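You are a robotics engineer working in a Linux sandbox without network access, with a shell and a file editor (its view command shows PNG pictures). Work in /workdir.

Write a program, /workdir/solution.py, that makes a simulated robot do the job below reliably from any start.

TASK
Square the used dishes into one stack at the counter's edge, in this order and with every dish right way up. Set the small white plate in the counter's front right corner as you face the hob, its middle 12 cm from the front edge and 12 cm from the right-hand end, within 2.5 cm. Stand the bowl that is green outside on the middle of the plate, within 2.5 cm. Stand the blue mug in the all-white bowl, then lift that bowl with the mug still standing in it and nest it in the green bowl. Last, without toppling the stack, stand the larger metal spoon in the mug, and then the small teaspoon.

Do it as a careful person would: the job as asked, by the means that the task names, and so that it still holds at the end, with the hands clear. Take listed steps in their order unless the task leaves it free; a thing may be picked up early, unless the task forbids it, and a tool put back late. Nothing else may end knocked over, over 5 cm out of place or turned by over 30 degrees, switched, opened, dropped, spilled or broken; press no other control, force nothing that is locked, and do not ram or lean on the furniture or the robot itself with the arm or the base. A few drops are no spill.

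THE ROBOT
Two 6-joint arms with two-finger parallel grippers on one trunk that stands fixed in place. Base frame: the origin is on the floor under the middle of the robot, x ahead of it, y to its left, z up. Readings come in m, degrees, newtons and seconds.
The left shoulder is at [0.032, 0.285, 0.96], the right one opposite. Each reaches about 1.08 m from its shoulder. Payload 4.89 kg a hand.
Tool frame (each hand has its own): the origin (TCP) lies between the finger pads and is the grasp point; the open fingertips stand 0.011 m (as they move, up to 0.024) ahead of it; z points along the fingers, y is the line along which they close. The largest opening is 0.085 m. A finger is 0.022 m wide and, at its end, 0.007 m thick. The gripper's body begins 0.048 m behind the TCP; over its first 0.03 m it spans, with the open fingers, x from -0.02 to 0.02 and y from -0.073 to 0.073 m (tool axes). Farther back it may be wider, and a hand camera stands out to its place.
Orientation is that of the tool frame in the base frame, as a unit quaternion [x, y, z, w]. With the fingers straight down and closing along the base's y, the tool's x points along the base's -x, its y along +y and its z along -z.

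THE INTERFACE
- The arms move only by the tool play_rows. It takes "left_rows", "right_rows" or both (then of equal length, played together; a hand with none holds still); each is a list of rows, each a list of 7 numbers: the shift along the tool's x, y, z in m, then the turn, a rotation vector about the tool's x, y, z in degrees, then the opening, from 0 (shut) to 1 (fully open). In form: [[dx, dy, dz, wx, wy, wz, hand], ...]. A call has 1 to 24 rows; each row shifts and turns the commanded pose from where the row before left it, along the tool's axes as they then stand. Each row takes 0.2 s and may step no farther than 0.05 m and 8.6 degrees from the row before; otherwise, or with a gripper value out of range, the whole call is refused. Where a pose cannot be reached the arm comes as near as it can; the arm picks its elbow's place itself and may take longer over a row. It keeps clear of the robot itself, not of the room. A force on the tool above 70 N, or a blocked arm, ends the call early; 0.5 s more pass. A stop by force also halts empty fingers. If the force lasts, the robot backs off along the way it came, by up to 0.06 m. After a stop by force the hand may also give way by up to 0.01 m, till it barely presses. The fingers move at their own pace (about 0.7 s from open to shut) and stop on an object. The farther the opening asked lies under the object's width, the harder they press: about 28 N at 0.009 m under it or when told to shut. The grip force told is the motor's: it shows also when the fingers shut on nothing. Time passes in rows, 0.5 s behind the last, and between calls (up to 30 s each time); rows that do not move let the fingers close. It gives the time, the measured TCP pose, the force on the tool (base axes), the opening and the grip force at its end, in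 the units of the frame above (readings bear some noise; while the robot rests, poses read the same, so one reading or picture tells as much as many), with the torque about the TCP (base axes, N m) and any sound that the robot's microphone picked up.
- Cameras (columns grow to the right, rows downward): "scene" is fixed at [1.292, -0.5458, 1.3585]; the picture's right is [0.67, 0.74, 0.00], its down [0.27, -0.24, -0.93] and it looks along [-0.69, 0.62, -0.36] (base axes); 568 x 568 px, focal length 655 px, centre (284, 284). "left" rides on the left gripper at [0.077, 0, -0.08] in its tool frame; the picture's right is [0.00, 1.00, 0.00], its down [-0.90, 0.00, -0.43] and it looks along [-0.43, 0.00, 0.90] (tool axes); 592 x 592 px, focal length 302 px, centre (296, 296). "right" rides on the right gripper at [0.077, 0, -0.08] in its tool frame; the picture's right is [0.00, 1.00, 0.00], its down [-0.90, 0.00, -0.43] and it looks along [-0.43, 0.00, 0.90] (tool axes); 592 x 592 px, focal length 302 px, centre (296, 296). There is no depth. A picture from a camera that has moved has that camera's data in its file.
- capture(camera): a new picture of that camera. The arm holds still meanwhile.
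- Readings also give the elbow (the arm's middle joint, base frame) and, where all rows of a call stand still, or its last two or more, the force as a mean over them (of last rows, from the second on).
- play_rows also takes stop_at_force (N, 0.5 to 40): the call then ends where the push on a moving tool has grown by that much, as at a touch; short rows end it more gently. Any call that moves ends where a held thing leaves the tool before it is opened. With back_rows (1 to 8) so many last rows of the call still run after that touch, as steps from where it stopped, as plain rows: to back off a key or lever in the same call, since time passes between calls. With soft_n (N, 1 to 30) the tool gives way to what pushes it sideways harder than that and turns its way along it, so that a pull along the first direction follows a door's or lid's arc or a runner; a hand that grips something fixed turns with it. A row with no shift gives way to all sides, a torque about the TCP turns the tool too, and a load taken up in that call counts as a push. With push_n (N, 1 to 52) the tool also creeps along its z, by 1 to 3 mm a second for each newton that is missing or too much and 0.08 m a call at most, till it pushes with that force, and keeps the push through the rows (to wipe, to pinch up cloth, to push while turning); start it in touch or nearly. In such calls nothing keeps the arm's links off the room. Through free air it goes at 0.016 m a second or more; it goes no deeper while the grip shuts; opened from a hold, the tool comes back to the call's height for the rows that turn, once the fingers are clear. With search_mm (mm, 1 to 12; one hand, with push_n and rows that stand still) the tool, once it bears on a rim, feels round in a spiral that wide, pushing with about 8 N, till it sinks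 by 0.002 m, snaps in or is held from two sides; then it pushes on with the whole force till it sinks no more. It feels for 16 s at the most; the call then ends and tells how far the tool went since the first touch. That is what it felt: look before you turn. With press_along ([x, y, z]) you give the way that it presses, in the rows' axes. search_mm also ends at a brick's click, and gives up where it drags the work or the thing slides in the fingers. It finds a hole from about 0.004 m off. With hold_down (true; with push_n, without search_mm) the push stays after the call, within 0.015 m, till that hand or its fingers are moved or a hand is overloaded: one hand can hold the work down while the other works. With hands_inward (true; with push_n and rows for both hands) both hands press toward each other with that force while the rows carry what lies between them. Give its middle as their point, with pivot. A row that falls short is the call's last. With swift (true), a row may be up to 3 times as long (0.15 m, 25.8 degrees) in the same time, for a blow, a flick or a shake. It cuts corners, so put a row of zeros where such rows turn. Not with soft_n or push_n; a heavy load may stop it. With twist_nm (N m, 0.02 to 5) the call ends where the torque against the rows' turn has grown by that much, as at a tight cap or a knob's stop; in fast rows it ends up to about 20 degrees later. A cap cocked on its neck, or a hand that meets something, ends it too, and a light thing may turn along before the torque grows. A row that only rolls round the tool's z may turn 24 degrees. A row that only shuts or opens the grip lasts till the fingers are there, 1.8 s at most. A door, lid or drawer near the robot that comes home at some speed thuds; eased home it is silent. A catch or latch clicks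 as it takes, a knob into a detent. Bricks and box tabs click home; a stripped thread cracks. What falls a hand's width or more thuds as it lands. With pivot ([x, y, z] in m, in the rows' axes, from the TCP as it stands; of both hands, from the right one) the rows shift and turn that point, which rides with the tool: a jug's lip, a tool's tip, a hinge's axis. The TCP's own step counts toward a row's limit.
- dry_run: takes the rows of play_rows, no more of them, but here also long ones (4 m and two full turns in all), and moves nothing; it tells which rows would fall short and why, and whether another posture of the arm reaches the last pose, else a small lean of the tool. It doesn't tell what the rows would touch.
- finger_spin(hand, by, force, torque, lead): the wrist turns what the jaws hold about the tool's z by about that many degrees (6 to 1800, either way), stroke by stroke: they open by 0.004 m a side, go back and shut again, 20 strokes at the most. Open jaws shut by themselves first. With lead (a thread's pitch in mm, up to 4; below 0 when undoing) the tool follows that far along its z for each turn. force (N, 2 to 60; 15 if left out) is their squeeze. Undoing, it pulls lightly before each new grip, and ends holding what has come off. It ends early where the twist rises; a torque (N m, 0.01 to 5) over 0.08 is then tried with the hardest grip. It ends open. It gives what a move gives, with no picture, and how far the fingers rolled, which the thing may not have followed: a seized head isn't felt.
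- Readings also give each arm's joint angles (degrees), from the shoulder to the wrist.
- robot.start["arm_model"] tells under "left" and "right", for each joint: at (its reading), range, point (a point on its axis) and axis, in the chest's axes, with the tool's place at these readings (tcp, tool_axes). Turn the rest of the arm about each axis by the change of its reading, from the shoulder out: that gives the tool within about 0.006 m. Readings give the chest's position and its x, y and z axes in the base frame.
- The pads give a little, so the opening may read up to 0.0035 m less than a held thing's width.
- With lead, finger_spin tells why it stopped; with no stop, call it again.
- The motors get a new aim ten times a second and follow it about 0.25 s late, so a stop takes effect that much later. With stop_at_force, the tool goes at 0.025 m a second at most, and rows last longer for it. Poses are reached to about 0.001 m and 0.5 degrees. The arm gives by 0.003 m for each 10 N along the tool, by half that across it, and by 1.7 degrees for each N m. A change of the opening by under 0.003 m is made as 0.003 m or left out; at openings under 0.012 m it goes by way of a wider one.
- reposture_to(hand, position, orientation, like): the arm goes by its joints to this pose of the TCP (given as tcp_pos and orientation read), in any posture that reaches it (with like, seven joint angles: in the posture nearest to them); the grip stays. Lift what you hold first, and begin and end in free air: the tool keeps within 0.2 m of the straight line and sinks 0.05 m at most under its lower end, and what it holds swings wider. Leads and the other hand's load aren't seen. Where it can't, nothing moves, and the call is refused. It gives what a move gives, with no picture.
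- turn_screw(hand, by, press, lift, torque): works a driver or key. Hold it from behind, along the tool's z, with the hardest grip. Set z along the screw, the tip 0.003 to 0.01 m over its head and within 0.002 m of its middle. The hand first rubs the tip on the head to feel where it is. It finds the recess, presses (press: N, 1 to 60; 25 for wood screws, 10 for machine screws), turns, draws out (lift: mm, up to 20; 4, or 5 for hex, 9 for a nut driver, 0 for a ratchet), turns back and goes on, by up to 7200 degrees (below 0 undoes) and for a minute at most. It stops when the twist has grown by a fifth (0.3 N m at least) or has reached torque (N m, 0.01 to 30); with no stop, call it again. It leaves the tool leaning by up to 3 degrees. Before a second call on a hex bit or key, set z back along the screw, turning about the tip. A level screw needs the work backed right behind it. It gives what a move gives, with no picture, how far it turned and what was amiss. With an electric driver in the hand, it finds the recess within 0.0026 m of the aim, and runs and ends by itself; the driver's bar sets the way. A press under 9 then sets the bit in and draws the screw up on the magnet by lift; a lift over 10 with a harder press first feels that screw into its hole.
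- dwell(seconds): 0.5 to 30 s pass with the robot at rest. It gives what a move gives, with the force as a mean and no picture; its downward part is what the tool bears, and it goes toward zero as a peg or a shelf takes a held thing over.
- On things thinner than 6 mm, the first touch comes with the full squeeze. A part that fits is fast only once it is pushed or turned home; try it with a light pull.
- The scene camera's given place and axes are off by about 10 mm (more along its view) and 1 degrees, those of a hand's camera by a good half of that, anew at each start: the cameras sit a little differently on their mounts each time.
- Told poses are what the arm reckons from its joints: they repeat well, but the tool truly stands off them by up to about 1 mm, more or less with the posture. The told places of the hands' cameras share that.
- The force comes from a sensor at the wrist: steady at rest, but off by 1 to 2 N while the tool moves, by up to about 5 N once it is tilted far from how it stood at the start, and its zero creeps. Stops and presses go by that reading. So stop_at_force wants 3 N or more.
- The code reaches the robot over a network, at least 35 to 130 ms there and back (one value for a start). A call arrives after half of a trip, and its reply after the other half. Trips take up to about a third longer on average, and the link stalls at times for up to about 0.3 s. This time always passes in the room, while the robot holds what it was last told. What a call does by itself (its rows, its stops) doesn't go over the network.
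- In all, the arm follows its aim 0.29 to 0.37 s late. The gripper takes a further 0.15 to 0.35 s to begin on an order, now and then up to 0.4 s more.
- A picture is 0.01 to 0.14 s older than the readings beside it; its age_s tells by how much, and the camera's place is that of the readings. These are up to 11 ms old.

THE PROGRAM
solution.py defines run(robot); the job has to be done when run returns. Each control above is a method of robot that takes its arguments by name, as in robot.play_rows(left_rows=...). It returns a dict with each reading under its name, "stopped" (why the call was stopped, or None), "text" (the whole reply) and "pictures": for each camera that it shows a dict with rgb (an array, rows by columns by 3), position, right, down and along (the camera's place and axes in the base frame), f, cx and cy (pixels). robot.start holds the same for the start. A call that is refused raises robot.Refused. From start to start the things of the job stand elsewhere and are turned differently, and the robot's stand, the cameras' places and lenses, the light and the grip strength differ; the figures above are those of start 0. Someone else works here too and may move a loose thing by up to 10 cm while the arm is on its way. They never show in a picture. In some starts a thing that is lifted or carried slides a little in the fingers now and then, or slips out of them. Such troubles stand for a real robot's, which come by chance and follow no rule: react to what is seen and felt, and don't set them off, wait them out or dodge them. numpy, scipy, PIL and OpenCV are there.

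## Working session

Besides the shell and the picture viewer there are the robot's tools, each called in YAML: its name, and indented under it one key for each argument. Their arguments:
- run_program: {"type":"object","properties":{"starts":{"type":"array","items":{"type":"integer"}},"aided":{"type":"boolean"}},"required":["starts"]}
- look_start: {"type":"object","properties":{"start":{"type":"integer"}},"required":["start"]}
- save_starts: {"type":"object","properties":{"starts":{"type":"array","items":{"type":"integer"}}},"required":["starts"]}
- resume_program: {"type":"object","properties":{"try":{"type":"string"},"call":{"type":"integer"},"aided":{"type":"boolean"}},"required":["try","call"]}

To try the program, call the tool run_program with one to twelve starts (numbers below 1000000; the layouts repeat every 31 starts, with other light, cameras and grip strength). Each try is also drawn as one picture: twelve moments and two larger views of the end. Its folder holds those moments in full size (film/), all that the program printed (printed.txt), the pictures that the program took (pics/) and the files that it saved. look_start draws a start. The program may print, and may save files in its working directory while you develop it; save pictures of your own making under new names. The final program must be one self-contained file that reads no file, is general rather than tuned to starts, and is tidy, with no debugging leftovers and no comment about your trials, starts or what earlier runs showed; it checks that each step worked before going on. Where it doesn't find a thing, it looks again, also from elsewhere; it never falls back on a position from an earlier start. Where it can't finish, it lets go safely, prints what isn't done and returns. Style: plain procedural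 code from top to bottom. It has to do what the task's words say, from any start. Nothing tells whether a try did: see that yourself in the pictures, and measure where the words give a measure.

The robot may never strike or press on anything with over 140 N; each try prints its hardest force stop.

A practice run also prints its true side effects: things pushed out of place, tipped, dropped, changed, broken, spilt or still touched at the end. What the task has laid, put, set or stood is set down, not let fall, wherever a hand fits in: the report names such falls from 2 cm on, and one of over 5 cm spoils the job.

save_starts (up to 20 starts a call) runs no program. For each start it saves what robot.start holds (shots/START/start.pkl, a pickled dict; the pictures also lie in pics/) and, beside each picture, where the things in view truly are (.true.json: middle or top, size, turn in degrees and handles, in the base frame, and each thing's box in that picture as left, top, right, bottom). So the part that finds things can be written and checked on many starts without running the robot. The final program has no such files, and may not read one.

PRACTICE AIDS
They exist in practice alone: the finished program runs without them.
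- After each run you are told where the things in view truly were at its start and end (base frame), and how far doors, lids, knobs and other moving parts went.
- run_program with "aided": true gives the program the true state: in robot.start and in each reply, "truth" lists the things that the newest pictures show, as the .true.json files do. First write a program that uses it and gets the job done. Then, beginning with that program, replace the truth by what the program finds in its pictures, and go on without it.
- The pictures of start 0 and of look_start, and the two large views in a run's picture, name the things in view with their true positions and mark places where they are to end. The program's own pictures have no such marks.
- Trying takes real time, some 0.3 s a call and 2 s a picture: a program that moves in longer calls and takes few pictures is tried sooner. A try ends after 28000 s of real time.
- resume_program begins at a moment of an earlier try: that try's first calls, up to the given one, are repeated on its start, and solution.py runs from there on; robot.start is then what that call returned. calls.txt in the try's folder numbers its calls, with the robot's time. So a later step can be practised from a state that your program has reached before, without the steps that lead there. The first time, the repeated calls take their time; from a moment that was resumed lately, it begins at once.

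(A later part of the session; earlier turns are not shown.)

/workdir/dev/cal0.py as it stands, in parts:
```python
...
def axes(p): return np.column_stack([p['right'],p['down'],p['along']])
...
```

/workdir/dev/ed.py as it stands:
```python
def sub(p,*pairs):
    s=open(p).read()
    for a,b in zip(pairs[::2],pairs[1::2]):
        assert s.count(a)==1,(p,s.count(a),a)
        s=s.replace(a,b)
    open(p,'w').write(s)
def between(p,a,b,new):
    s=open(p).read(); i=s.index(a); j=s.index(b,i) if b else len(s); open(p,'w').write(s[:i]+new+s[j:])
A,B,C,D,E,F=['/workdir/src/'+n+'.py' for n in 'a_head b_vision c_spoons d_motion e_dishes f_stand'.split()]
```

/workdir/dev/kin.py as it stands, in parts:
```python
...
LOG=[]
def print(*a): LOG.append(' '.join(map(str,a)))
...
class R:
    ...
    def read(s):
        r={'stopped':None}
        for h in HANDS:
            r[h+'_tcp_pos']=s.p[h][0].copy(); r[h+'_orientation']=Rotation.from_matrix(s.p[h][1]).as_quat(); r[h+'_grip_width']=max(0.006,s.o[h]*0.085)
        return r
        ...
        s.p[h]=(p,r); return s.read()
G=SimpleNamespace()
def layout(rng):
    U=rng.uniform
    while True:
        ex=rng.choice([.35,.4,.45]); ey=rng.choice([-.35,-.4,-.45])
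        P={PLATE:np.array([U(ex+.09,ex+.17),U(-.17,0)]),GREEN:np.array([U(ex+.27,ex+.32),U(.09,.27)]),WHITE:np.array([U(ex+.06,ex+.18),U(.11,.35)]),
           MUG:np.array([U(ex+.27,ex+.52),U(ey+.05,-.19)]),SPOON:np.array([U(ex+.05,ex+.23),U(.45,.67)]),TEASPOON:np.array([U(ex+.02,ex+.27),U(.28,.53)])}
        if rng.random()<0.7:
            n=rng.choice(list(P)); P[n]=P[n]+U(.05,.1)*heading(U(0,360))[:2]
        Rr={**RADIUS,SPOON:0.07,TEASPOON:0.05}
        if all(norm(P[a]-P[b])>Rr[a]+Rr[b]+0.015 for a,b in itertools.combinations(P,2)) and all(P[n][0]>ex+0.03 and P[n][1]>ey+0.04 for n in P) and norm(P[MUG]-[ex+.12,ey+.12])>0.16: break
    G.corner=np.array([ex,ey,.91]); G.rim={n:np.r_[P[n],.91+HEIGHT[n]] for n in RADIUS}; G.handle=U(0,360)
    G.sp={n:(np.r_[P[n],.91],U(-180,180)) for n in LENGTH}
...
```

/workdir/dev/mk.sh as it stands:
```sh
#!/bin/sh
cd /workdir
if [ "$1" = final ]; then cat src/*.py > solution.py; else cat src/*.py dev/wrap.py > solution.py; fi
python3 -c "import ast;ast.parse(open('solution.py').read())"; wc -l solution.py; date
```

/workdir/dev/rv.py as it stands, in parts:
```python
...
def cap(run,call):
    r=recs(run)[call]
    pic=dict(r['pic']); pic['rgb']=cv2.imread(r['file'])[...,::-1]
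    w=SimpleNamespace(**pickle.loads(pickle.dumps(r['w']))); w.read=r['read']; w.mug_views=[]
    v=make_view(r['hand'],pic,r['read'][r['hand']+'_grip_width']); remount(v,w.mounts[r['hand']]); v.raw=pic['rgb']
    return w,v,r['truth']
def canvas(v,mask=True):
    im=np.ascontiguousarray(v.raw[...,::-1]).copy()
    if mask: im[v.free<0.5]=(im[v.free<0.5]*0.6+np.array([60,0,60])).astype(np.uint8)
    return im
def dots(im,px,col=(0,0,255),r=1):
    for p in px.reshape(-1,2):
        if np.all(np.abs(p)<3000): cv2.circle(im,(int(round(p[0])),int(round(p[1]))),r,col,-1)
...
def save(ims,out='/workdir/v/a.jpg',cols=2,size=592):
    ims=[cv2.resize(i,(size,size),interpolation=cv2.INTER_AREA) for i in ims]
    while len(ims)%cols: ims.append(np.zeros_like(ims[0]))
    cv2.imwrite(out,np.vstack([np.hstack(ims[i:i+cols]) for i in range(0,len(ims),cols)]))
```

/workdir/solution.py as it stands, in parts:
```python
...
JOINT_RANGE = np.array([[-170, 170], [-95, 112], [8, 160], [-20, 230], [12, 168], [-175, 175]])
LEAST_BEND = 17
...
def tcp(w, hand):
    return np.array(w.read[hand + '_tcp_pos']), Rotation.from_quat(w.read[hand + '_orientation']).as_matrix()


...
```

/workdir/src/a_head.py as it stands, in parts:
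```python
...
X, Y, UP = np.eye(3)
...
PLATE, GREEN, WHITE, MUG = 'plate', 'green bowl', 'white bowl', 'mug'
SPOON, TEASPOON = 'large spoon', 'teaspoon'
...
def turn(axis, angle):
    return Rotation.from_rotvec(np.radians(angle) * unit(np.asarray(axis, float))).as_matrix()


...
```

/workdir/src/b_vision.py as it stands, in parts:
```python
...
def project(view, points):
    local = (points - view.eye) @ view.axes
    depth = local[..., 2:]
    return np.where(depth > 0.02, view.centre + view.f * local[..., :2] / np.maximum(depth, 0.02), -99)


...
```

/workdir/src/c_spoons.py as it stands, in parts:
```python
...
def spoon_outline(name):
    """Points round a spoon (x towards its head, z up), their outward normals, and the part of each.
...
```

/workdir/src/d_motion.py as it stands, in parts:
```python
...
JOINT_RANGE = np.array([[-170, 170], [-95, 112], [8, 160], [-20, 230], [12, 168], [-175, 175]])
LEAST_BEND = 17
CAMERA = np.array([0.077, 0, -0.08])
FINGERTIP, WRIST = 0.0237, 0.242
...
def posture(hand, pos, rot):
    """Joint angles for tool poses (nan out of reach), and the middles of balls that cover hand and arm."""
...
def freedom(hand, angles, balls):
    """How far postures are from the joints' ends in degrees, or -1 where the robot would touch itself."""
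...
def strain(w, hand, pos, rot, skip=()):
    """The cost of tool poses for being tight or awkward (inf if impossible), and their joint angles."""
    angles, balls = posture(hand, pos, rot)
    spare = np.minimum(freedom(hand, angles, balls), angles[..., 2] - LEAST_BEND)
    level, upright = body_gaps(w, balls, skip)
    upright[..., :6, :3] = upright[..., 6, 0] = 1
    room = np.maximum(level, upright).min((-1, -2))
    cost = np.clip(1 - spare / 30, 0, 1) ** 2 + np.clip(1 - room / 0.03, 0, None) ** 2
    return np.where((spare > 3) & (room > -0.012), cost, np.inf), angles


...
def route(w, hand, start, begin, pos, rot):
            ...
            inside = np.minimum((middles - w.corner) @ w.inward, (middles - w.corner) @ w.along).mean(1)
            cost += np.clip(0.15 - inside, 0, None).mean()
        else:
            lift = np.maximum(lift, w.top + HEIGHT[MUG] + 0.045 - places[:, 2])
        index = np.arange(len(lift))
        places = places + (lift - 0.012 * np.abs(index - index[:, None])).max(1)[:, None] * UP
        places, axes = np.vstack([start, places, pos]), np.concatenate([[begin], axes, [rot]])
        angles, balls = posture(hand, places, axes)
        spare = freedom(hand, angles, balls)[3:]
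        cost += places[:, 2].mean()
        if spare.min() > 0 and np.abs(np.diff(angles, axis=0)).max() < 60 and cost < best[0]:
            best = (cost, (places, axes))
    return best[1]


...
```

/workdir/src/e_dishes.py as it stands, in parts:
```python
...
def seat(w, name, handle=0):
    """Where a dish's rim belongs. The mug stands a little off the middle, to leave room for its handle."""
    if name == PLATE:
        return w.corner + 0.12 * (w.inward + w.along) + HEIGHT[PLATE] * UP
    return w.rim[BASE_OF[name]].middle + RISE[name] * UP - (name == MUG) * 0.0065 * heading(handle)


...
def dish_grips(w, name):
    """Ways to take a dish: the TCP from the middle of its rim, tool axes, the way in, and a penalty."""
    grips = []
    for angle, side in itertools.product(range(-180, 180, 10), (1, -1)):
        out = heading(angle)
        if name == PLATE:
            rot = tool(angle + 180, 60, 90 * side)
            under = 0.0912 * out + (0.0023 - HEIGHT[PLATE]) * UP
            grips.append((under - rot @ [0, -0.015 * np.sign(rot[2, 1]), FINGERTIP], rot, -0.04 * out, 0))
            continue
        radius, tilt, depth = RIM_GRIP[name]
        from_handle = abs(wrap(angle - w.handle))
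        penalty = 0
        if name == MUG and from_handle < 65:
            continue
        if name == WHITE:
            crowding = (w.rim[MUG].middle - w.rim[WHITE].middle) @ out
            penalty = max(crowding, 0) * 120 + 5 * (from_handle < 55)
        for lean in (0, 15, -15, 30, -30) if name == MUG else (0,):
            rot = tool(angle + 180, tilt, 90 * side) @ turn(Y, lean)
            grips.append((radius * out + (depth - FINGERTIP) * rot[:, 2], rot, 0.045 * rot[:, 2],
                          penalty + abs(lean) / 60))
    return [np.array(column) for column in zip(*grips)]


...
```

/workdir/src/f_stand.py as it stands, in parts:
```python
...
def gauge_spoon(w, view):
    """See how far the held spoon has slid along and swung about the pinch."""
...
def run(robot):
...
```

```bash
cd /workdir && cat > /tmp/t2.py <<'EOF'
import sys
sys.argv=['x']
__name__='k'
exec(open('/workdir/dev/kin.py').read())
import traceback
_f=follow
def follow(w,hand,places,axes,*a,**k):
    b=w.robot.bad; x=_f(w,hand,places,axes,*a,**k)
    if w.robot.bad>b:
        A,B=posture(hand,places,axes); f=freedom(hand,A,B); i=np.nanargmin(np.nan_to_num(f,nan=-5))
        builtins.print([f.name for f in traceback.extract_stack()][-5:-1],hand,i,len(f),f[i],places[i],A[i])
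    return x
for seed in (27,29,76,108):
    G.rng=np.random.default_rng(seed); layout(G.rng); LOG.clear(); G.yaws=[]; G.plans=[]; r=R(); run(r)
EOF
python3 /tmp/t2.py
sed -i 's/if rng.random()<0.7:/for _ in range(HARD):/; s/^G=SimpleNamespace()/G=SimpleNamespace(); import os; HARD=int(os.environ.get("HARD",1))/' dev/kin.py
(HARD=5 python3 dev/kin.py 200 260 > /tmp/k1.txt 2>&1 &) ; HARD=5 python3 dev/kin.py 260 320 > /tmp/k2.txt 2>&1; sleep 15; cat /tmp/k1.txt /tmp/k2.txt | cut -c1-620
```

```text
['work', 'stand_spoon', 'back_off', 'slide'] left 4 7 -1.0 [ 0.444 -0.341  1.092] [ 65.564  48.761  42.042 105.349 134.294  69.617]
['look_at', 'travel', 'rest', 'travel'] left 0 68 -1.0 [ 0.423 -0.345  1.113] [ 67.056  48.362  39.374 100.861 134.651  71.647]
['work', 'stand_spoon', 'back_off', 'slide'] left 6 8 -1.0 [ 0.454 -0.324  1.117] [ 63.595  38.856  64.666 142.074 130.203  39.007]
['stack_dish', 'let_go', 'let_go', 'slide'] left 3 4 -1.0 [ 0.331 -0.193  0.937] [ 69.252  35.621 108.711 189.671 134.657 124.784]
['stack_dish', 'let_go', 'let_go', 'slide'] left 0 7 -1.0 [ 0.331 -0.193  0.937] [ 69.252  35.621 108.711 189.671 134.657 124.784]
['work', 'stand_spoon', 'back_off', 'slide'] left 5 7 -1.0 [ 0.43  -0.33   1.103] [ 64.223  38.384  62.639 132.343 125.806  43.874]
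222 rows 2043 bad 0 9s ['p:l0', 'g:l0', 'm:r0', 'w:r0'] [('left', -77, 20)] ['Not done: the teaspoon in the mug.', 'Trying again: the teaspoon is out of reach.'] 16 ({'plate': array([ 0.56 , -0.164]), 'green bowl': array([0.755, 0.102]), 'white bowl': array([0.617, 0.199]), 'mug': array([ 0.876, -0.143])}, array([ 0.45, -0.35]), {'large spoon': (array([0.53 , 0.615, 0.91 ]), -53.43102651725691), 'teaspoon': (array([0.869, 0.46 , 0.91 ]), 83.56463726234648)})
230 rows 2093 bad 0 11s ['p:r0', 'g:r0', 'm:r0', 'w:l0'] [('left', 160, -90)] ['Not done: the teaspoon in the mug.', 'Trying again: the teaspoon is out of reach.'] 16 ({'plate': array([ 0.446, -0.021]), 'green bowl': array([0.674, 0.275]), 'white bowl': array([0.512, 0.164]), 'mug': array([ 0.713, -0.335])}, array([ 0.35, -0.45]), {'large spoon': (array([0.416, 0.461, 0.91 ]), -110.75888475446831), 'teaspoon': (array([0.771, 0.464, 0.91 ]), 78.83784417230726)})
231 rows 2106 bad 0 13s ['p:r0', 'g:r0', 'm:r0', 'w:r0'] [('left', 0, -100)] ['Not done: the teaspoon in the mug.', 'Trying again: the teaspoon is out of reach.'] 16 ({'plate': array([ 0.469, -0.039]), 'green bowl': array([0.679, 0.193]), 'white bowl': array([0.493, 0.293]), 'mug': array([ 0.72 , -0.292])}, array([ 0.4 , -0.45]), {'large spoon': (array([0.502, 0.571, 0.91 ]), 10.841374764370414), 'teaspoon': (array([0.808, 0.414, 0.91 ]), 161.9561939632792)})
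247 rows 885 bad 16 4s ['p:r0', 'g:r0', 'm:r0', 'w:r0'] [('right', 0, -40), ('left', -59, -100)] [] 0 
278 rows 368 bad 74 8s ['p:r0', 'g:r0'] [] ['Not done: the mug in the white bowl; the white bowl in the green bowl; the large spoon in the mug; the teaspoon in the mug.', 'Trying again: the mug is out of reach.', 'While finishing: the right arm has no way to go.'] 20 ({'plate': array([ 0.568, -0.147]), 'green bowl': array([0.74, 0.25]), 'white bowl': array([0.571, 0.141]), 'mug': array([ 1.039, -0.266])}, array([ 0.45, -0.4 ]), {'large spoon': (array([0.565, 0.567, 0.91 ]), -131.53249667925775), 'teaspoon': (array([0.493, 0.32 , 0.91 ]), -75.44855701271038)})
306 rows 1005 bad 4 4s ['p:r0', 'g:r0', 'm:l0', 'w:l0'] [('right', 4, 50), ('left', -55, -10)] [] 0 
```

```bash
cd /workdir && cat > /tmp/e4.py <<'EOF'
exec(open('/workdir/dev/ed.py').read())
sub(D,'''    spare = np.minimum(freedom(hand, angles, balls), angles[..., 2] - LEAST_BEND)
''','''    spare = freedom(hand, angles, balls)
''','LEAST_BEND = 17\n','',
'''np.clip(1 - room / 0.03, 0, None) ** 2
''','''np.clip(1 - room / 0.03, 0, None) ** 2
    cost += 3 * np.clip((47 - angles[..., 2]) / 36, 0, 1) ** 2
''',
'"""The cost of tool poses for being tight or awkward (inf if impossible), and their joint angles."""',
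'"""The cost of tool poses for being tight, awkward or stretched (inf if impossible), and their joint angles."""')
sub(E,'for lean in (0, 15, -15, 30, -30) if','for lean in range(-45, 46, 15) if')
EOF
python3 /tmp/e4.py; sed -i 's/for seed in (27,29,76,108)/HARD=5\nfor seed in (278,247)/' /tmp/t2.py; python3 /tmp/t2.py | head -20; HARD=5 python3 dev/kin.py 278 279 v | cut -c1-300
cat > /tmp/t3.py <<'EOF'
import sys
sys.argv=['x']
__name__='k'
exec(open('/workdir/dev/kin.py').read())
_pd2=plan_dish
def plan_dish(w,n):
    p=_pd2(w,n); S=turn(UP,p.spin)
    builtins.print(n,p.hand,p.rot[:,2],p.spin,'bend',posture(p.hand,w.rim[n].middle+p.offset,p.rot)[0][2],posture(p.hand,seat(w,n)+S@p.offset,S@p.rot)[0][2]); return p
for wy in (0.33,0.43):
    G.rng=np.random.default_rng(1); layout(G.rng); G.corner=np.array([.45,-.45,.91]); G.rim={PLATE:np.array([.54,-.11,.93]),GREEN:np.array([.75,.15,.978]),WHITE:np.array([.53,wy,.978]),MUG:np.array([.948,-.358,1.005])}; G.handle=-44
    G.sp={SPOON:(np.array([.64,.56,.91]),-152),TEASPOON:(np.array([.69,.36,.91]),-75)}
    LOG.clear(); G.yaws=[]; G.plans=[]; r=R(); run(r); builtins.print(set(LOG),r.bad)
EOF
python3 /tmp/t3.py
```

```text
['work', 'stand_spoon', 'take_spoon', 'slide'] right 2 6 -1.0 [0.378 0.441 1.006] [  65.185   54.854   37.22   112.551  104.661 -145.872]
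['work', 'stand_spoon', 'take_spoon', 'slide'] right 0 3 -1.0 [0.378 0.441 0.961] [  65.185   55.682   42.256  118.415  104.661 -145.872]
['run', 'work', 'stand_spoon', 'slide'] right 2 3 -1.0 [0.378 0.441 0.956] [  65.185   55.825   42.722  119.024  104.661 -145.872]
['stand_spoon', 'insert_spoon', 'insert_spoon', 'travel'] right 0 66 -1.0 [0.378 0.441 0.956] [  65.185   55.825   42.722  119.024  104.661 -145.872]
278 rows 303 bad 0 4s ['p:r0', 'g:r0', 'm:r0'] [] ['Not done: the mug in the white bowl; the white bowl in the green bowl; the large spoon in the mug; the teaspoon in the mug.', 'Trying again: the right arm has no way to go.'] 19 ({'plate': array([ 0.568, -0.147]), 'green bowl': array([0.74, 0.25]),
plate right [-0.296  0.814 -0.5  ] 0 bend 100.16753392196848 84.88442593842422
green bowl right [ 0.262  0.22  -0.94 ] 0 bend 70.45025389527 128.16899366825623
mug right [ 0.383  0.321 -0.866] 0 bend 61.520225304807 57.0774903904712
white bowl right [ 0.261  0.312 -0.914] 0 bend 76.24483474000843 124.19309204259778
{'Trying again: slip.', 'The stack stands in the corner with both spoons in the mug.'} 0
plate right [-0.296  0.814 -0.5  ] 0 bend 100.16753392196848 84.88442593842422
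green bowl right [ 0.262  0.22  -0.94 ] 0 bend 70.45025389527 128.16899366825623
mug right [ 0.664  0.242 -0.707] 30 bend 75.11020932530445 47.49510259314723
white bowl right [ 0.071  0.401 -0.914] 0 bend 51.80134120289977 110.48093255922578
{'Trying again: slip.', 'The stack stands in the corner with both spoons in the mug.'} 0
```

```bash
cd /workdir && cat > /tmp/t2.py <<'EOF'
import sys
sys.argv=['x']
__name__='k'
exec(open('/workdir/dev/kin.py').read())
import traceback
_tr=travel; N=[0]
def travel(w,hand,pos,rot):
    try: _tr(w,hand,pos,rot)
    except Trouble as e:
        N[0]+=1
        p,r=tcp(w,hand)
        if N[0]<3: builtins.print(e,[f.name for f in traceback.extract_stack()][-4:-1],hand,'\n from',p,r[:,2],posture(hand,p,r)[0],'\n to',pos,rot[:,2],posture(hand,pos,rot)[0])
        raise
HARD=5
for seed in (278,):
    G.rng=np.random.default_rng(seed); layout(G.rng); LOG.clear(); G.yaws=[]; G.plans=[]; r=R(); run(r)
EOF
python3 /tmp/t2.py
```

```text
the right arm has no way to go ['work', 'stack_dish', 'carry_over_seat'] right 
 from [ 1.035 -0.303  1.026] [ 0.492 -0.087 -0.866] [  0.301  63.201  21.699 114.498  95.13    8.945] 
 to [0.573 0.103 1.095] [ 0.492 -0.087 -0.866] [ 42.589  24.913  75.923 120.165 113.4    48.55 ]
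the right arm has no way to go ['run', 'work', 'set_back'] right 
 from [ 1.035 -0.303  1.026] [ 0.492 -0.087 -0.866] [  0.301  63.201  21.699 114.498  95.13    8.945] 
 to [ 1.035 -0.303  1.031] [ 0.492 -0.087 -0.866] [  0.301  63.382  20.607 113.588  95.13    8.945]
```

```bash
cd /workdir && cat > /tmp/e5.py <<'EOF'
exec(open('/workdir/dev/ed.py').read())
sub(D,'''        spare = freedom(hand, angles, balls)[3:]
        cost += places[:, 2].mean()
        if spare.min() > 0 and np.abs(np.diff(angles, axis=0)).max() < 60 and cost < best[0]:
''','''        stretched = ~(angles[:, 2] > JOINT_RANGE[2, 0])
        free = ((freedom(hand, angles, balls) > 0) | stretched)[3:].all() and stretched.sum() <= 8
        cost += places[:, 2].mean() + 0.3 * stretched.sum()
        if free and np.all(np.abs(np.diff(angles[~stretched], axis=0)) < 60) and cost < best[0]:
''')
EOF
python3 /tmp/e5.py; python3 /tmp/t2.py;  HARD=5 python3 dev/kin.py 278 279 v | cut -c1-300; sh dev/mk.sh
```

```text
278 rows 882 bad 2 4s ['p:r0', 'g:r0', 'm:r0', 'w:r0'] [('left', 150, -40), ('left', 90, -100)] [] 0 
1454 solution.py
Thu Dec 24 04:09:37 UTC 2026
```

run_program:
  starts: [2,6,5,8,9,11]
  aided: true

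```text
start 2: the program ran to its end; ended at 343 s after 148 calls; force stops 0; side effects: none; picture: runs/020_start2/film.png
truly, at the start (base frame, m): side plate middle [0.535, -0.07, 0.92], turned -90.0 degrees; counter front strip top [0.535, 0.65, 0.91], turned -90.0 degrees; scrap bowl middle [0.716, 0.149, 0.944], turned -176.0 degrees; mug middle [0.684, -0.395, 0.957], turned 73.0 degrees; cereal bowl middle [0.515, 0.15, 0.944], turned -90.0 degrees; spoon middle [0.496, 0.541, 0.919], turned 82.0 degrees; teaspoon middle [0.595, 0.437, 0.917], turned 111.0 degrees; front right knob middle [0.71, 0.35, 0.93], turned to 0.0 degrees (shut 0.0, open 240.0)
truly, at the end (base frame, m): side plate middle [0.52, -0.322, 0.92], turned -91.0 degrees; counter front strip top [0.535, 0.65, 0.91], turned -90.0 degrees; scrap bowl middle [0.518, -0.321, 0.95], turned -176.0 degrees; mug middle [0.527, -0.31, 1.001], turned 74.0 degrees; cereal bowl middle [0.521, -0.322, 0.975], turned -90.0 degrees; spoon middle [0.53, -0.364, 1.038], turned 93.0 degrees; teaspoon middle [0.533, -0.329, 1.016], turned 153.0 degrees; oven temperature dial middle [0.393, 0.48, 0.816], turned to 0.0 degrees (shut 0.0, open 260.0); warming knob middle [0.71, 0.65, 0.93], turned to 0.0 degrees (shut 0.0, open 240.0); back right knob middle [0.71, 0.46, 0.93], turned to 0.0 degrees (shut 0.0, open 240.0)
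truly, parts that move: front right knob turns from 0 (shut) to 240 (open) degrees: 0 at the start, 0 to 0 on the way, 0 at the end; oven temperature dial turns from 0 (shut) to 260 (open) degrees: 0 at the start, 0 to 0 on the way, 0 at the end; warming knob turns from 0 (shut) to 240 (open) degrees: 0 at the start, 0 to 0 on the way, 0 at the end; oven mode dial turns from 0 (shut) to 270 (open) degrees: 0 at the start, 0 to 0 on the way, 0 at the end; back right knob turns from 0 (shut) to 240 (open) degrees: 0 at the start, 0 to 0 on the way, 0 at the end; top utensil unit drawer slides from 0 (shut) to 475 (open) mm: 0 at the start, 0 to 0 on the way, 0 at the end; back left knob turns from 0 (shut) to 240 (open) degrees: 0 at the start, 0 to 0 on the way, 0 at the end; store cupboard door turns from 0 (shut) to 108 (open) degrees: 0 at the start, 0 to 0 on the way, 0 at the end
Trying again: the teaspoon slipped out of the fingers.
The stack stands in the corner with both spoons in the mug.

start 6: the program ran to its end; ended at 365 s after 156 calls; force stops 0; side effects: none; picture: runs/020_start6/film.png
truly, at the start (base frame, m): side plate middle [0.544, -0.108, 0.92], turned -171.0 degrees; counter front strip top [0.585, 0.65, 0.91], turned -90.0 degrees; scrap bowl middle [0.75, 0.155, 0.944], turned -103.0 degrees; mug middle [0.96, -0.371, 0.957], turned -44.0 degrees; cereal bowl middle [0.527, 0.333, 0.944], turned -76.0 degrees; spoon middle [0.641, 0.515, 0.919], turned -152.0 degrees; teaspoon middle [0.69, 0.361, 0.917], turned -75.0 degrees
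truly, at the end (base frame, m): side plate middle [0.571, -0.33, 0.92], turned -171.0 degrees; counter front strip top [0.585, 0.65, 0.91], turned -90.0 degrees; scrap bowl middle [0.574, -0.327, 0.95], turned -107.0 degrees; mug middle [0.586, -0.336, 1.001], turned -37.0 degrees; cereal bowl middle [0.577, -0.328, 0.975], turned -78.0 degrees; spoon middle [0.583, -0.356, 1.036], turned 127.0 degrees; teaspoon middle [0.598, -0.334, 1.03], turned 139.0 degrees
truly, parts that move: oven temperature dial turns from 0 (shut) to 260 (open) degrees: 0 at the start, 0 to 0 on the way, 0 at the end; front right knob turns from 0 (shut) to 240 (open) degrees: 0 at the start, 0 to 0 on the way, 0 at the end; back right knob turns from 0 (shut) to 240 (open) degrees: 0 at the start, 0 to 0 on the way, 0 at the end; warming knob turns from 0 (shut) to 240 (open) degrees: 0 at the start, 0 to 0 on the way, 0 at the end; store cupboard door turns from 0 (shut) to 108 (open) degrees: 0 at the start, 0 to 0 on the way, 0 at the end; top utensil unit drawer slides from 0 (shut) to 475 (open) mm: 0 at the start, 0 to 0 on the way, 0 at the end; oven mode dial turns from 0 (shut) to 270 (open) degrees: 0 at the start, 0 to 0 on the way, 0 at the end; second utensil unit drawer slides from 0 (shut) to 475 (open) mm: 0 at the start, 0 to 0 on the way, 0 at the end
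Trying again: the teaspoon slipped out of the fingers.
The stack stands in the corner with both spoons in the mug.

start 5: the program ran to its end; ended at 308 s after 137 calls; force stops 0; side effects: none; picture: runs/020_start5/film.png
truly, at the start (base frame, m): side plate middle [0.535, -0.07, 0.92], turned -90.0 degrees; counter front strip top [0.535, 0.65, 0.91], turned -90.0 degrees; scrap bowl middle [0.7, 0.09, 0.944], turned -90.0 degrees; mug middle [0.713, -0.323, 0.957], turned 46.0 degrees; cereal bowl middle [0.515, 0.15, 0.944], turned -90.0 degrees; spoon middle [0.593, 0.541, 0.919], turned 141.0 degrees; teaspoon middle [0.655, 0.324, 0.917], turned -84.0 degrees; front right knob middle [0.71, 0.35, 0.93], turned to 0.0 degrees (shut 0.0, open 240.0); back right knob middle [0.71, 0.46, 0.93], turned to 0.0 degrees (shut 0.0, open 240.0)
truly, at the end (base frame, m): side plate middle [0.52, -0.322, 0.92], turned -90.0 degrees; counter front strip top [0.535, 0.65, 0.91], turned -90.0 degrees; scrap bowl middle [0.519, -0.323, 0.95], turned -90.0 degrees; mug middle [0.531, -0.315, 1.001], turned 48.0 degrees; cereal bowl middle [0.52, -0.323, 0.975], turned -90.0 degrees; spoon middle [0.551, -0.352, 1.037], turned 140.0 degrees; teaspoon middle [0.525, -0.362, 1.024], turned 109.0 degrees; oven temperature dial middle [0.393, 0.48, 0.816], turned to 0.0 degrees (shut 0.0, open 260.0); warming knob middle [0.71, 0.65, 0.93], turned to 0.0 degrees (shut 0.0, open 240.0); oven mode dial middle [0.393, 0.82, 0.816], turned to 0.0 degrees (shut 0.0, open 270.0); back right knob middle [0.71, 0.46, 0.93], turned to 0.0 degrees (shut 0.0, open 240.0)
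truly, parts that move: front right knob turns from 0 (shut) to 240 (open) degrees: 0 at the start, 0 to 0 on the way, 0 at the end; back right knob turns from 0 (shut) to 240 (open) degrees: 0 at the start, 0 to 0 on the way, 0 at the end; oven temperature dial turns from 0 (shut) to 260 (open) degrees: 0 at the start, 0 to 0 on the way, 0 at the end; warming knob turns from 0 (shut) to 240 (open) degrees: 0 at the start, 0 to 0 on the way, 0 at the end; oven mode dial turns from 0 (shut) to 270 (open) degrees: 0 at the start, 0 to 0 on the way, 0 at the end; top utensil unit drawer slides from 0 (shut) to 475 (open) mm: 0 at the start, 0 to 0 on the way, 0 at the end; back left knob turns from 0 (shut) to 240 (open) degrees: 0 at the start, 0 to 0 on the way, 0 at the end; store cupboard door turns from 0 (shut) to 108 (open) degrees: 0 at the start, 0 to 0 on the way, 0 at the end
The stack stands in the corner with both spoons in the mug.

start 8: the program ran to its end; ended at 416 s after 180 calls; force stops 0; side effects: none; picture: runs/020_start8/film.png
truly, at the start (base frame, m): side plate middle [0.551, -0.148, 0.92], turned 173.0 degrees; counter front strip top [0.535, 0.7, 0.91], turned -90.0 degrees; scrap bowl middle [0.7, 0.14, 0.944], turned -90.0 degrees; mug middle [0.818, -0.279, 0.957], turned -149.0 degrees; cereal bowl middle [0.578, 0.332, 0.944], turned 84.0 degrees; spoon middle [0.512, 0.558, 0.919], turned 12.0 degrees; teaspoon middle [0.471, 0.45, 0.917], turned 178.0 degrees; front right knob middle [0.71, 0.4, 0.93], turned to 0.0 degrees (shut 0.0, open 240.0); back right knob middle [0.71, 0.51, 0.93], turned to 0.0 degrees (shut 0.0, open 240.0)
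truly, at the end (base frame, m): side plate middle [0.521, -0.278, 0.92], turned 173.0 degrees; counter front strip top [0.535, 0.7, 0.91], turned -90.0 degrees; scrap bowl middle [0.52, -0.277, 0.95], turned -90.0 degrees; mug middle [0.511, -0.288, 1.0], turned -121.0 degrees; cereal bowl middle [0.518, -0.277, 0.975], turned 82.0 degrees; spoon middle [0.536, -0.186, 0.988], turned 88.0 degrees; teaspoon middle [0.534, -0.294, 1.027], turned 131.0 degrees; warming knob middle [0.71, 0.7, 0.93], turned to 0.0 degrees (shut 0.0, open 240.0); back right knob middle [0.71, 0.51, 0.93], turned to 0.0 degrees (shut 0.0, open 240.0)
truly, parts that move: front right knob turns from 0 (shut) to 240 (open) degrees: 0 at the start, 0 to 0 on the way, 0 at the end; back right knob turns from 0 (shut) to 240 (open) degrees: 0 at the start, 0 to 0 on the way, 0 at the end; oven temperature dial turns from 0 (shut) to 260 (open) degrees: 0 at the start, 0 to 0 on the way, 0 at the end; warming knob turns from 0 (shut) to 240 (open) degrees: 0 at the start, 0 to 0 on the way, 0 at the end; top utensil unit drawer slides from 0 (shut) to 475 (open) mm: 0 at the start, 0 to 0 on the way, 0 at the end; back left knob turns from 0 (shut) to 240 (open) degrees: 0 at the start, 0 to 0 on the way, 0 at the end; oven door turns from 0 (shut) to 88 (open) degrees: -0 at the start, -0 to -0 on the way, -0 at the end; front left knob turns from 0 (shut) to 240 (open) degrees: 0 at the start, 0 to 0 on the way, 0 at the end
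Trying again: the large spoon is not seen in the mug.
The large spoon is not on the counter, so it stands hidden in the mug.
The stack stands in the corner with both spoons in the mug.

start 9: the program ran to its end; ended at 364 s after 152 calls; force stops 0; side effects: none; picture: runs/020_start9/film.png
truly, at the start (base frame, m): side plate middle [0.44, -0.02, 0.92], turned 92.0 degrees; counter front strip top [0.485, 0.75, 0.91], turned -90.0 degrees; scrap bowl middle [0.65, 0.19, 0.944], turned -90.0 degrees; mug middle [0.876, -0.26, 0.957], turned -76.0 degrees; cereal bowl middle [0.473, 0.194, 0.944], turned 14.0 degrees; spoon middle [0.432, 0.645, 0.919], turned 44.0 degrees; teaspoon middle [0.403, 0.43, 0.917], turned -20.0 degrees
truly, at the end (base frame, m): side plate middle [0.47, -0.222, 0.92], turned 92.0 degrees; counter front strip top [0.485, 0.75, 0.91], turned -90.0 degrees; scrap bowl middle [0.471, -0.221, 0.95], turned -90.0 degrees; mug middle [0.478, -0.234, 1.001], turned -68.0 degrees; cereal bowl middle [0.473, -0.222, 0.975], turned 15.0 degrees; spoon middle [0.469, -0.248, 1.037], turned 101.0 degrees; teaspoon middle [0.479, -0.243, 1.029], turned 58.0 degrees; back right knob middle [0.66, 0.56, 0.93], turned to 0.0 degrees (shut 0.0, open 240.0); front right knob middle [0.66, 0.45, 0.93], turned to 0.0 degrees (shut 0.0, open 240.0)
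truly, parts that move: back right knob turns from 0 (shut) to 240 (open) degrees: 0 at the start, 0 to 0 on the way, 0 at the end; oven temperature dial turns from 0 (shut) to 260 (open) degrees: 0 at the start, 0 to 0 on the way, 0 at the end; warming knob turns from 0 (shut) to 240 (open) degrees: 0 at the start, 0 to 0 on the way, 0 at the end; front right knob turns from 0 (shut) to 240 (open) degrees: 0 at the start, 0 to 0 on the way, 0 at the end; top utensil unit drawer slides from 0 (shut) to 475 (open) mm: 0 at the start, 0 to 0 on the way, 0 at the end; oven mode dial turns from 0 (shut) to 270 (open) degrees: 0 at the start, 0 to 0 on the way, 0 at the end; oven door turns from 0 (shut) to 88 (open) degrees: -0 at the start, -0 to -0 on the way, -0 at the end; back left knob turns from 0 (shut) to 240 (open) degrees: 0 at the start, 0 to 0 on the way, 0 at the end
Trying again: the large spoon slipped out of the fingers.
Trying again: the left arm fell short.
The stack stands in the corner with both spoons in the mug.

start 11: the program ran to its end; ended at 316 s after 137 calls; force stops 0; side effects: none; picture: runs/020_start11/film.png
truly, at the start (base frame, m): side plate middle [0.51, -0.167, 0.92], turned 86.0 degrees; counter front strip top [0.535, 0.65, 0.91], turned -90.0 degrees; scrap bowl middle [0.7, 0.09, 0.944], turned -90.0 degrees; mug middle [0.701, -0.317, 0.957], turned -101.0 degrees; cereal bowl middle [0.491, 0.108, 0.944], turned 19.0 degrees; spoon middle [0.575, 0.545, 0.919], turned -138.0 degrees; teaspoon middle [0.507, 0.309, 0.917], turned 80.0 degrees
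truly, at the end (base frame, m): side plate middle [0.52, -0.323, 0.92], turned 87.0 degrees; counter front strip top [0.535, 0.65, 0.91], turned -90.0 degrees; scrap bowl middle [0.518, -0.323, 0.95], turned -89.0 degrees; mug middle [0.516, -0.335, 1.001], turned -104.0 degrees; cereal bowl middle [0.517, -0.322, 0.975], turned 18.0 degrees; spoon middle [0.534, -0.347, 1.037], turned 96.0 degrees; teaspoon middle [0.533, -0.32, 1.017], turned 130.0 degrees; oven temperature dial middle [0.393, 0.48, 0.816], turned to 0.0 degrees (shut 0.0, open 260.0); warming knob middle [0.71, 0.65, 0.93], turned to 0.0 degrees (shut 0.0, open 240.0); oven mode dial middle [0.393, 0.82, 0.816], turned to 0.0 degrees (shut 0.0, open 270.0); back right knob middle [0.71, 0.46, 0.93], turned to 0.0 degrees (shut 0.0, open 240.0)
truly, parts that move: oven temperature dial turns from 0 (shut) to 260 (open) degrees: 0 at the start, 0 to 0 on the way, 0 at the end; warming knob turns from 0 (shut) to 240 (open) degrees: 0 at the start, 0 to 0 on the way, 0 at the end; oven mode dial turns from 0 (shut) to 270 (open) degrees: 0 at the start, 0 to 0 on the way, 0 at the end; back right knob turns from 0 (shut) to 240 (open) degrees: 0 at the start, 0 to 0 on the way, 0 at the end; front right knob turns from 0 (shut) to 240 (open) degrees: 0 at the start, 0 to 0 on the way, 0 at the end; top utensil unit drawer slides from 0 (shut) to 475 (open) mm: 0 at the start, 0 to 0 on the way, 0 at the end; back left knob turns from 0 (shut) to 240 (open) degrees: 0 at the start, 0 to 0 on the way, 0 at the end; store cupboard door turns from 0 (shut) to 108 (open) degrees: 0 at the start, 0 to 0 on the way, 0 at the end
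The stack stands in the corner with both spoons in the mug.
```

```bash
cd /workdir && awk '/PLAN large/{f=1} f' runs/020_start8/log.txt | head -40 | cut -c1-220; for s in 2 6 5 9 11; do echo == $s; grep -A14 "PLAN upright" runs/020_start$s/log.txt | grep -v "route\|n2[0-4]" | grep "PLAN\|TOUCH\|handles\|gauge\|PRINT" | cut -c1-200; done
```

```text
[93] PLAN large spoon ('left', (35, 0))
[96] spoon large spoon True score 0.75 [419.5 538.8 911.1] yaw 12 [-0.1  0.4] T(yaw 12 tilt 0)
[98] spoon large spoon True score 0.70 [419.4 539.8 911.1] yaw 12 [-0.1  1. ] T(yaw 12 tilt 0)
[99]    . left n4 [0.4854, 0.5536, 0.9446] F [0.3, 0.8, -1.1] w 0.026 gf 0.1 
[100]    . left n7 [0.4848, 0.5534, 0.9362] F [0.9, 0.6, -0.1] w 0.026 gf 0.1 in row 7 (left hand): TOUCH; the c
[101]    . left n3 [0.4847, 0.5534, 0.9366] F [0.9, 0.7, 0.2] w 0.0092 gf 33.7 
[102]    . left n7 [0.4855, 0.5535, 0.9611] F [1.2, 0.8, -1.8] w 0.0092 gf 33.9 
[102] route left zmax 1.194 zmed 1.078 n 83
[102] PLAN upright -120
[102] route left zmax 1.194 zmed 1.078 n 83
[103]    . left n24 [0.5853, 0.2506, 1.0467] F [0.0, 0.5, -0.5] w 0.0092 gf 34.3 
[104]    . left n24 [0.5694, -0.0753, 1.1383] F [0.3, 1.1, -2.2] w 0.0092 gf 34.1 
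[105]    . left n15 [0.51, -0.2674, 1.1917] F [-0.3, -0.8, -1.9] w 0.0092 gf 33.7 
[106] gauge large spoon tip [ 66.6  -0.  121.8] mid [12.7 -0.  44.1] true [13.2 -0.6 30.8] T(yaw 30 tilt 82)
[106] spot mug True sup [0.78] [ 516.  -268.6 1047.3] tilt 5.5 err[-3.8  2.2 -1.2] T(yaw -121 tilt 6) handle 244
[107]    . left n14 [0.5072, -0.2616, 1.2053] F [0.2, 0.0, -1.3] w 0.0092 gf 33.8 
[108]    . left n12 [0.5093, -0.266, 1.1484] F [0.2, 0.1, 0.2] w 0.0092 gf 34.5 
[109]    . left n20 [0.5102, -0.273, 1.0887] F [0.1, 0.5, -0.4] w 0.0092 gf 33.9 
[110]    . left n3 [0.5101, -0.2729, 1.0887] F [-0.3, 0.3, -0.7] w 0.0184 gf 0.1 
[115] MOVED spoon [ 505. -280. 1161.] -> [ 536. -186.  988.] tilt 57
[115] spot mug True sup [0.95] [ 521.8 -270.6 1044.7] tilt 0.9 err[ 1.1  1.1 -2.8] T(yaw -121 tilt 5) handle 240
[115] handles [] T(yaw 88 tilt 57) T(yaw 178 tilt 0) T(yaw -121 tilt 5)
[117] spot mug True sup [0.94] [ 521.2 -270.5 1045.9] tilt 0.8 err[ 0.5  1.2 -1.6] T(yaw -121 tilt 5) handle 240
[117] handles [] T(yaw 88 tilt 57) T(yaw 178 tilt 0) T(yaw -121 tilt 5)
[119] spot mug True sup [0.96] [ 520.9 -269.5 1044.7] tilt 0.7 err[ 0.2  2.2 -2.8] T(yaw -121 tilt 5) handle 240
[119] handles [] T(yaw 88 tilt 57) T(yaw 178 tilt 0) T(yaw -121 tilt 5)
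[119] PRINT Trying again: the large spoon is not seen in the mug.
[120]    . right n3 [0.481, -0.3399, 1.2077] F [-0.1, 0.5, 0.4] w 0.0851 gf 0.1 
[123] spoon large spoon False score 0.37 [ 603.1 -189.7  911.1] yaw -80 [ 83.7 -96.7] T(yaw 88 tilt 57)
[125] spoon large spoon False score 0.37 [ 682.4 -266.8  911.1] yaw -126 [  91.  -157.4] T(yaw 88 tilt 57)
[127] spoon large spoon False score 0.37 [ 649.2 -281.8  911.1] yaw -113 [  75.7 -182.6] T(yaw 88 tilt 57)
[129] spoon large spoon False score 0.38 [ 637.  -207.5  911.1] yaw -97 [  89.7 -115.3] T(yaw 88 tilt 57)
[131] spoon large spoon False score 0.60 [ 558.2 -314.4  911.1] yaw 96 [ 12.  -34.5] T(yaw 88 tilt 57)
[133] spoon large spoon False score 0.34 [ 894.2 -156.4  911.1] yaw -148 [278.  -20.3] T(yaw 88 tilt 57)
[135] spoon large spoon False score 0.35 [1111.4  131.1  911.1] yaw -154 [490.3 276. ] T(yaw 88 tilt 57)
[137] spoon large spoon False score 0.33 [537.9 306.8 911.1] yaw -104 [-20.7 401. ] T(yaw 88 tilt 57)
[141] spoon large spoon False score 0.40 [694.4 323.9 911.1] yaw -2 [252.8 507. ] T(yaw 88 tilt 57)
[143] spoon large spoon False score 0.41 [573.1 446.8 911.1] yaw 179 [-57.3 634.7] T(yaw 88 tilt 57)
[145] spoon large spoon False score 0.40 [935.3 381.1 911.1] yaw 153 [315.3 610.5] T(yaw 88 tilt 57)
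[147] spoon large spoon False score 0.39 [759.  794.9 911.1] yaw -103 [202.3 888.7] T(yaw 88 tilt 57)
== 2
[95] PLAN upright -80
[98] gauge large spoon tip [92.2 -0.  80.2] mid [12.8 -0.  29. ] true [10.3 -0.2 28.9] T(yaw 95 tilt 78)
[107] handles [286] T(yaw 101 tilt 54) T(yaw 111 tilt 0) T(yaw 71 tilt 1)
[120] PLAN upright -10
[122] PRINT Trying again: the teaspoon slipped out of the fingers.
[129] PLAN teaspoon ('right', (25, 0))
[135]    . right n7 [0.6867, -0.1497, 0.936] F [-0.9, -1.6, 0.8] w 0.0255 gf 0.1 in row 7 (right hand): TOUCH; the 
[137] PLAN upright -20
[140] gauge teaspoon tip [64.8 -0.  79.3] mid [11.4 -0.  34.1] true [11.5 -0.7 26.6] T(yaw 171 tilt 82)
[147] handles [271, 347] T(yaw 93 tilt 58) T(yaw 153 tilt 52) T(yaw 74 tilt 7)
== 6
[98] PLAN upright -20
[101] gauge large spoon tip [90.6 -0.  79.1] mid [11.1 -0.  27.9] true [12.5 -0.4 30. ] T(yaw 120 tilt 79)
[110] handles [307] T(yaw 127 tilt 54) T(yaw -75 tilt 0) T(yaw -36 tilt 10)
[124] PLAN upright -100
[125] PRINT Trying again: the teaspoon slipped out of the fingers.
[131] PLAN teaspoon ('left', (15, 0))
[137]    . left n7 [0.7154, 0.0209, 0.9361] F [0.4, -0.1, 0.5] w 0.0252 gf 0.8 in row 7 (left hand): TOUCH; the c
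[139] PLAN upright 0
[142] gauge teaspoon tip [79.1 -0.  50.8] mid [13.6 -0.  25.9] true [12.8  0.2 24.4] T(yaw 169 tilt 84)
[151] handles [307] T(yaw 127 tilt 54) T(yaw 139 tilt 80) T(yaw -37 tilt 9)
[153] handles [299] T(yaw 127 tilt 54) T(yaw 139 tilt 80) T(yaw -37 tilt 9)
== 5
[98] PLAN upright -20
[101] gauge large spoon tip [92.5 -0.  78. ] mid [12.2 -0.  28.2] true [12.2  0.1 29.8] T(yaw 155 tilt 75)
[110] handles [344] T(yaw 157 tilt 62) T(yaw -84 tilt 0) T(yaw 49 tilt 5)
[124] PLAN upright -80
[127] gauge teaspoon tip [69.4 -0.  69.2] mid [10.9 -0.  30.8] true [11.2  0.2 31.4] T(yaw 98 tilt 81)
[136] handles [335, 276] T(yaw 140 tilt 55) T(yaw 109 tilt 74) T(yaw 48 tilt 8)
== 9
[116] PLAN upright -60
[120] gauge large spoon tip [83.5 -0.  89.9] mid [10.3 -0.  30.1] true [ 8.5 -0.5 30.7] T(yaw 61 tilt 85)
[127] handles [283] T(yaw 99 tilt 57) T(yaw -20 tilt 1) T(yaw -67 tilt 10)
[140] PLAN upright -20
[143] gauge teaspoon tip [65.6 -0.  69.3] mid [ 8.  -0.  29.4] true [ 9.6 -0.7 29.5] T(yaw 157 tilt 83)
[149] PRINT Trying again: the left arm fell short.
[152] PRINT The stack stands in the corner with both spoons in the mug.
== 11
[99] PLAN upright -100
[102] gauge large spoon tip [89.9 -0.  83.5] mid [12.3 -0.  29.6] true [10.9 -1.  30. ] T(yaw 90 tilt 79)
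[111] handles [262] T(yaw 88 tilt 56) T(yaw 80 tilt 0) T(yaw -103 tilt 3)
[124] PLAN upright -40
[127] gauge teaspoon tip [66.6 -0.  99.5] mid [19.1 -0.  48. ] true [ 9.5 -0.5 29.4] T(yaw 141 tilt 81)
[136] handles [324, 292] T(yaw 96 tilt 57) T(yaw 130 tilt 57) T(yaw -104 tilt 5)
```

View /workdir/runs/020_start8/film.png

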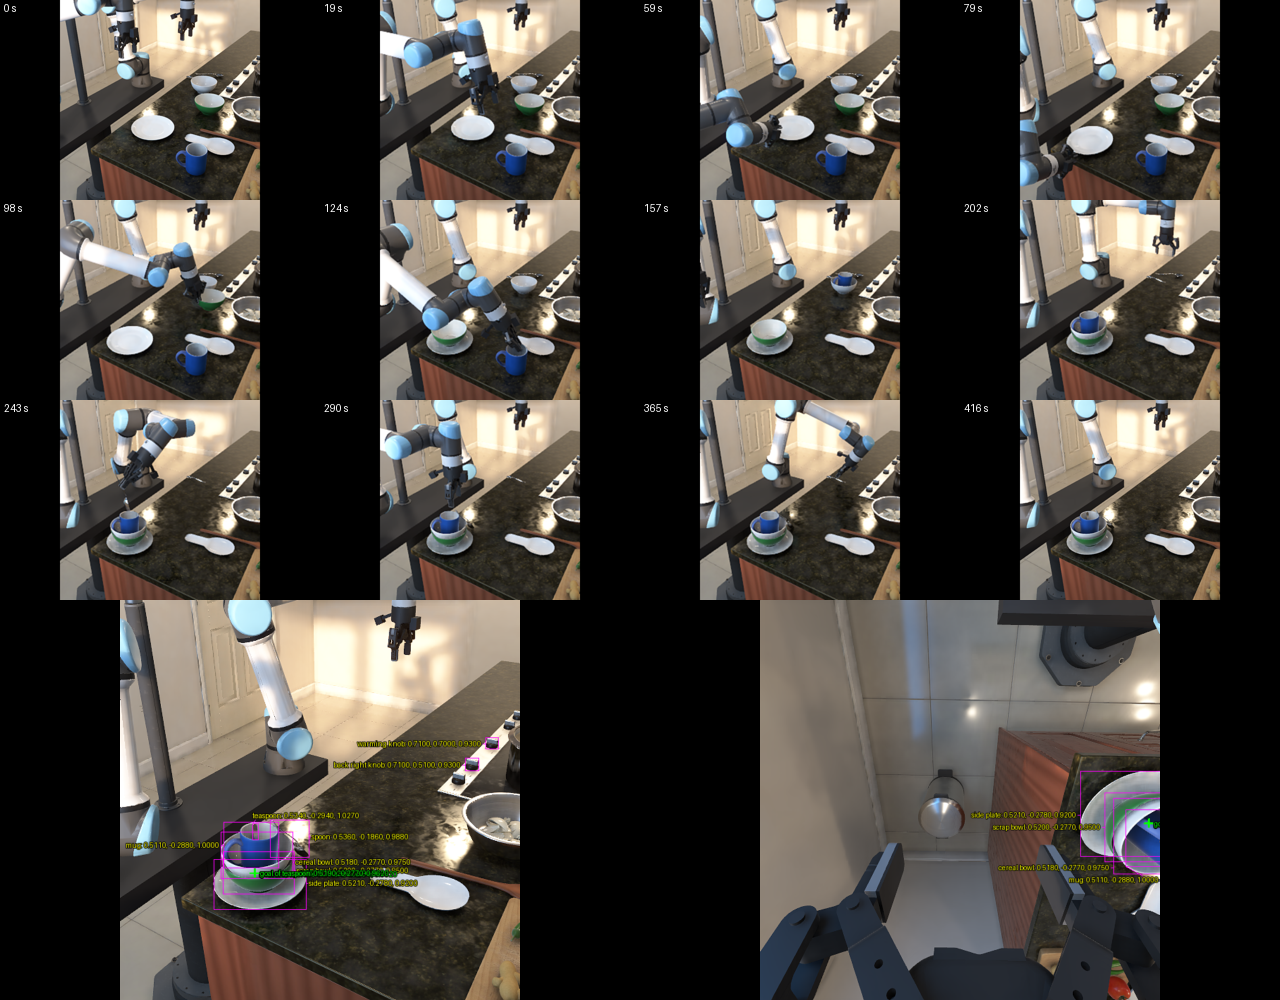

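```bash
cd /workdir && cat > dev/s7.py <<'EOF'
exec(open('/workdir/dev/rv.py').read())
ims=[]
for a in sys.argv[1:]:
    run,call=a.split(':'); w,v,T=cap(run,int(call)); im=canvas(v,False)
    pos,rot=tcp(w,w.load.hand); pts=spoon_outline(w.load.name)[0]
    dots(im,project(v,pos+(w.load.end+pts@w.load.axes.T)@rot.T)[::2],(0,255,255),0)
    gauge_spoon(w,v)
    dots(im,project(v,pos+(w.load.end+pts@w.load.axes.T)@rot.T)[::2],(0,0,255),0)
    ims.append(im[60:420,116:476])
save(ims,cols=3,size=440)
EOF
python3 dev/s7.py 020_start8:106 020_start11:127 020_start2:140 020_start2:98 020_start9:120 020_start6:142
```

```text
(no output)
```

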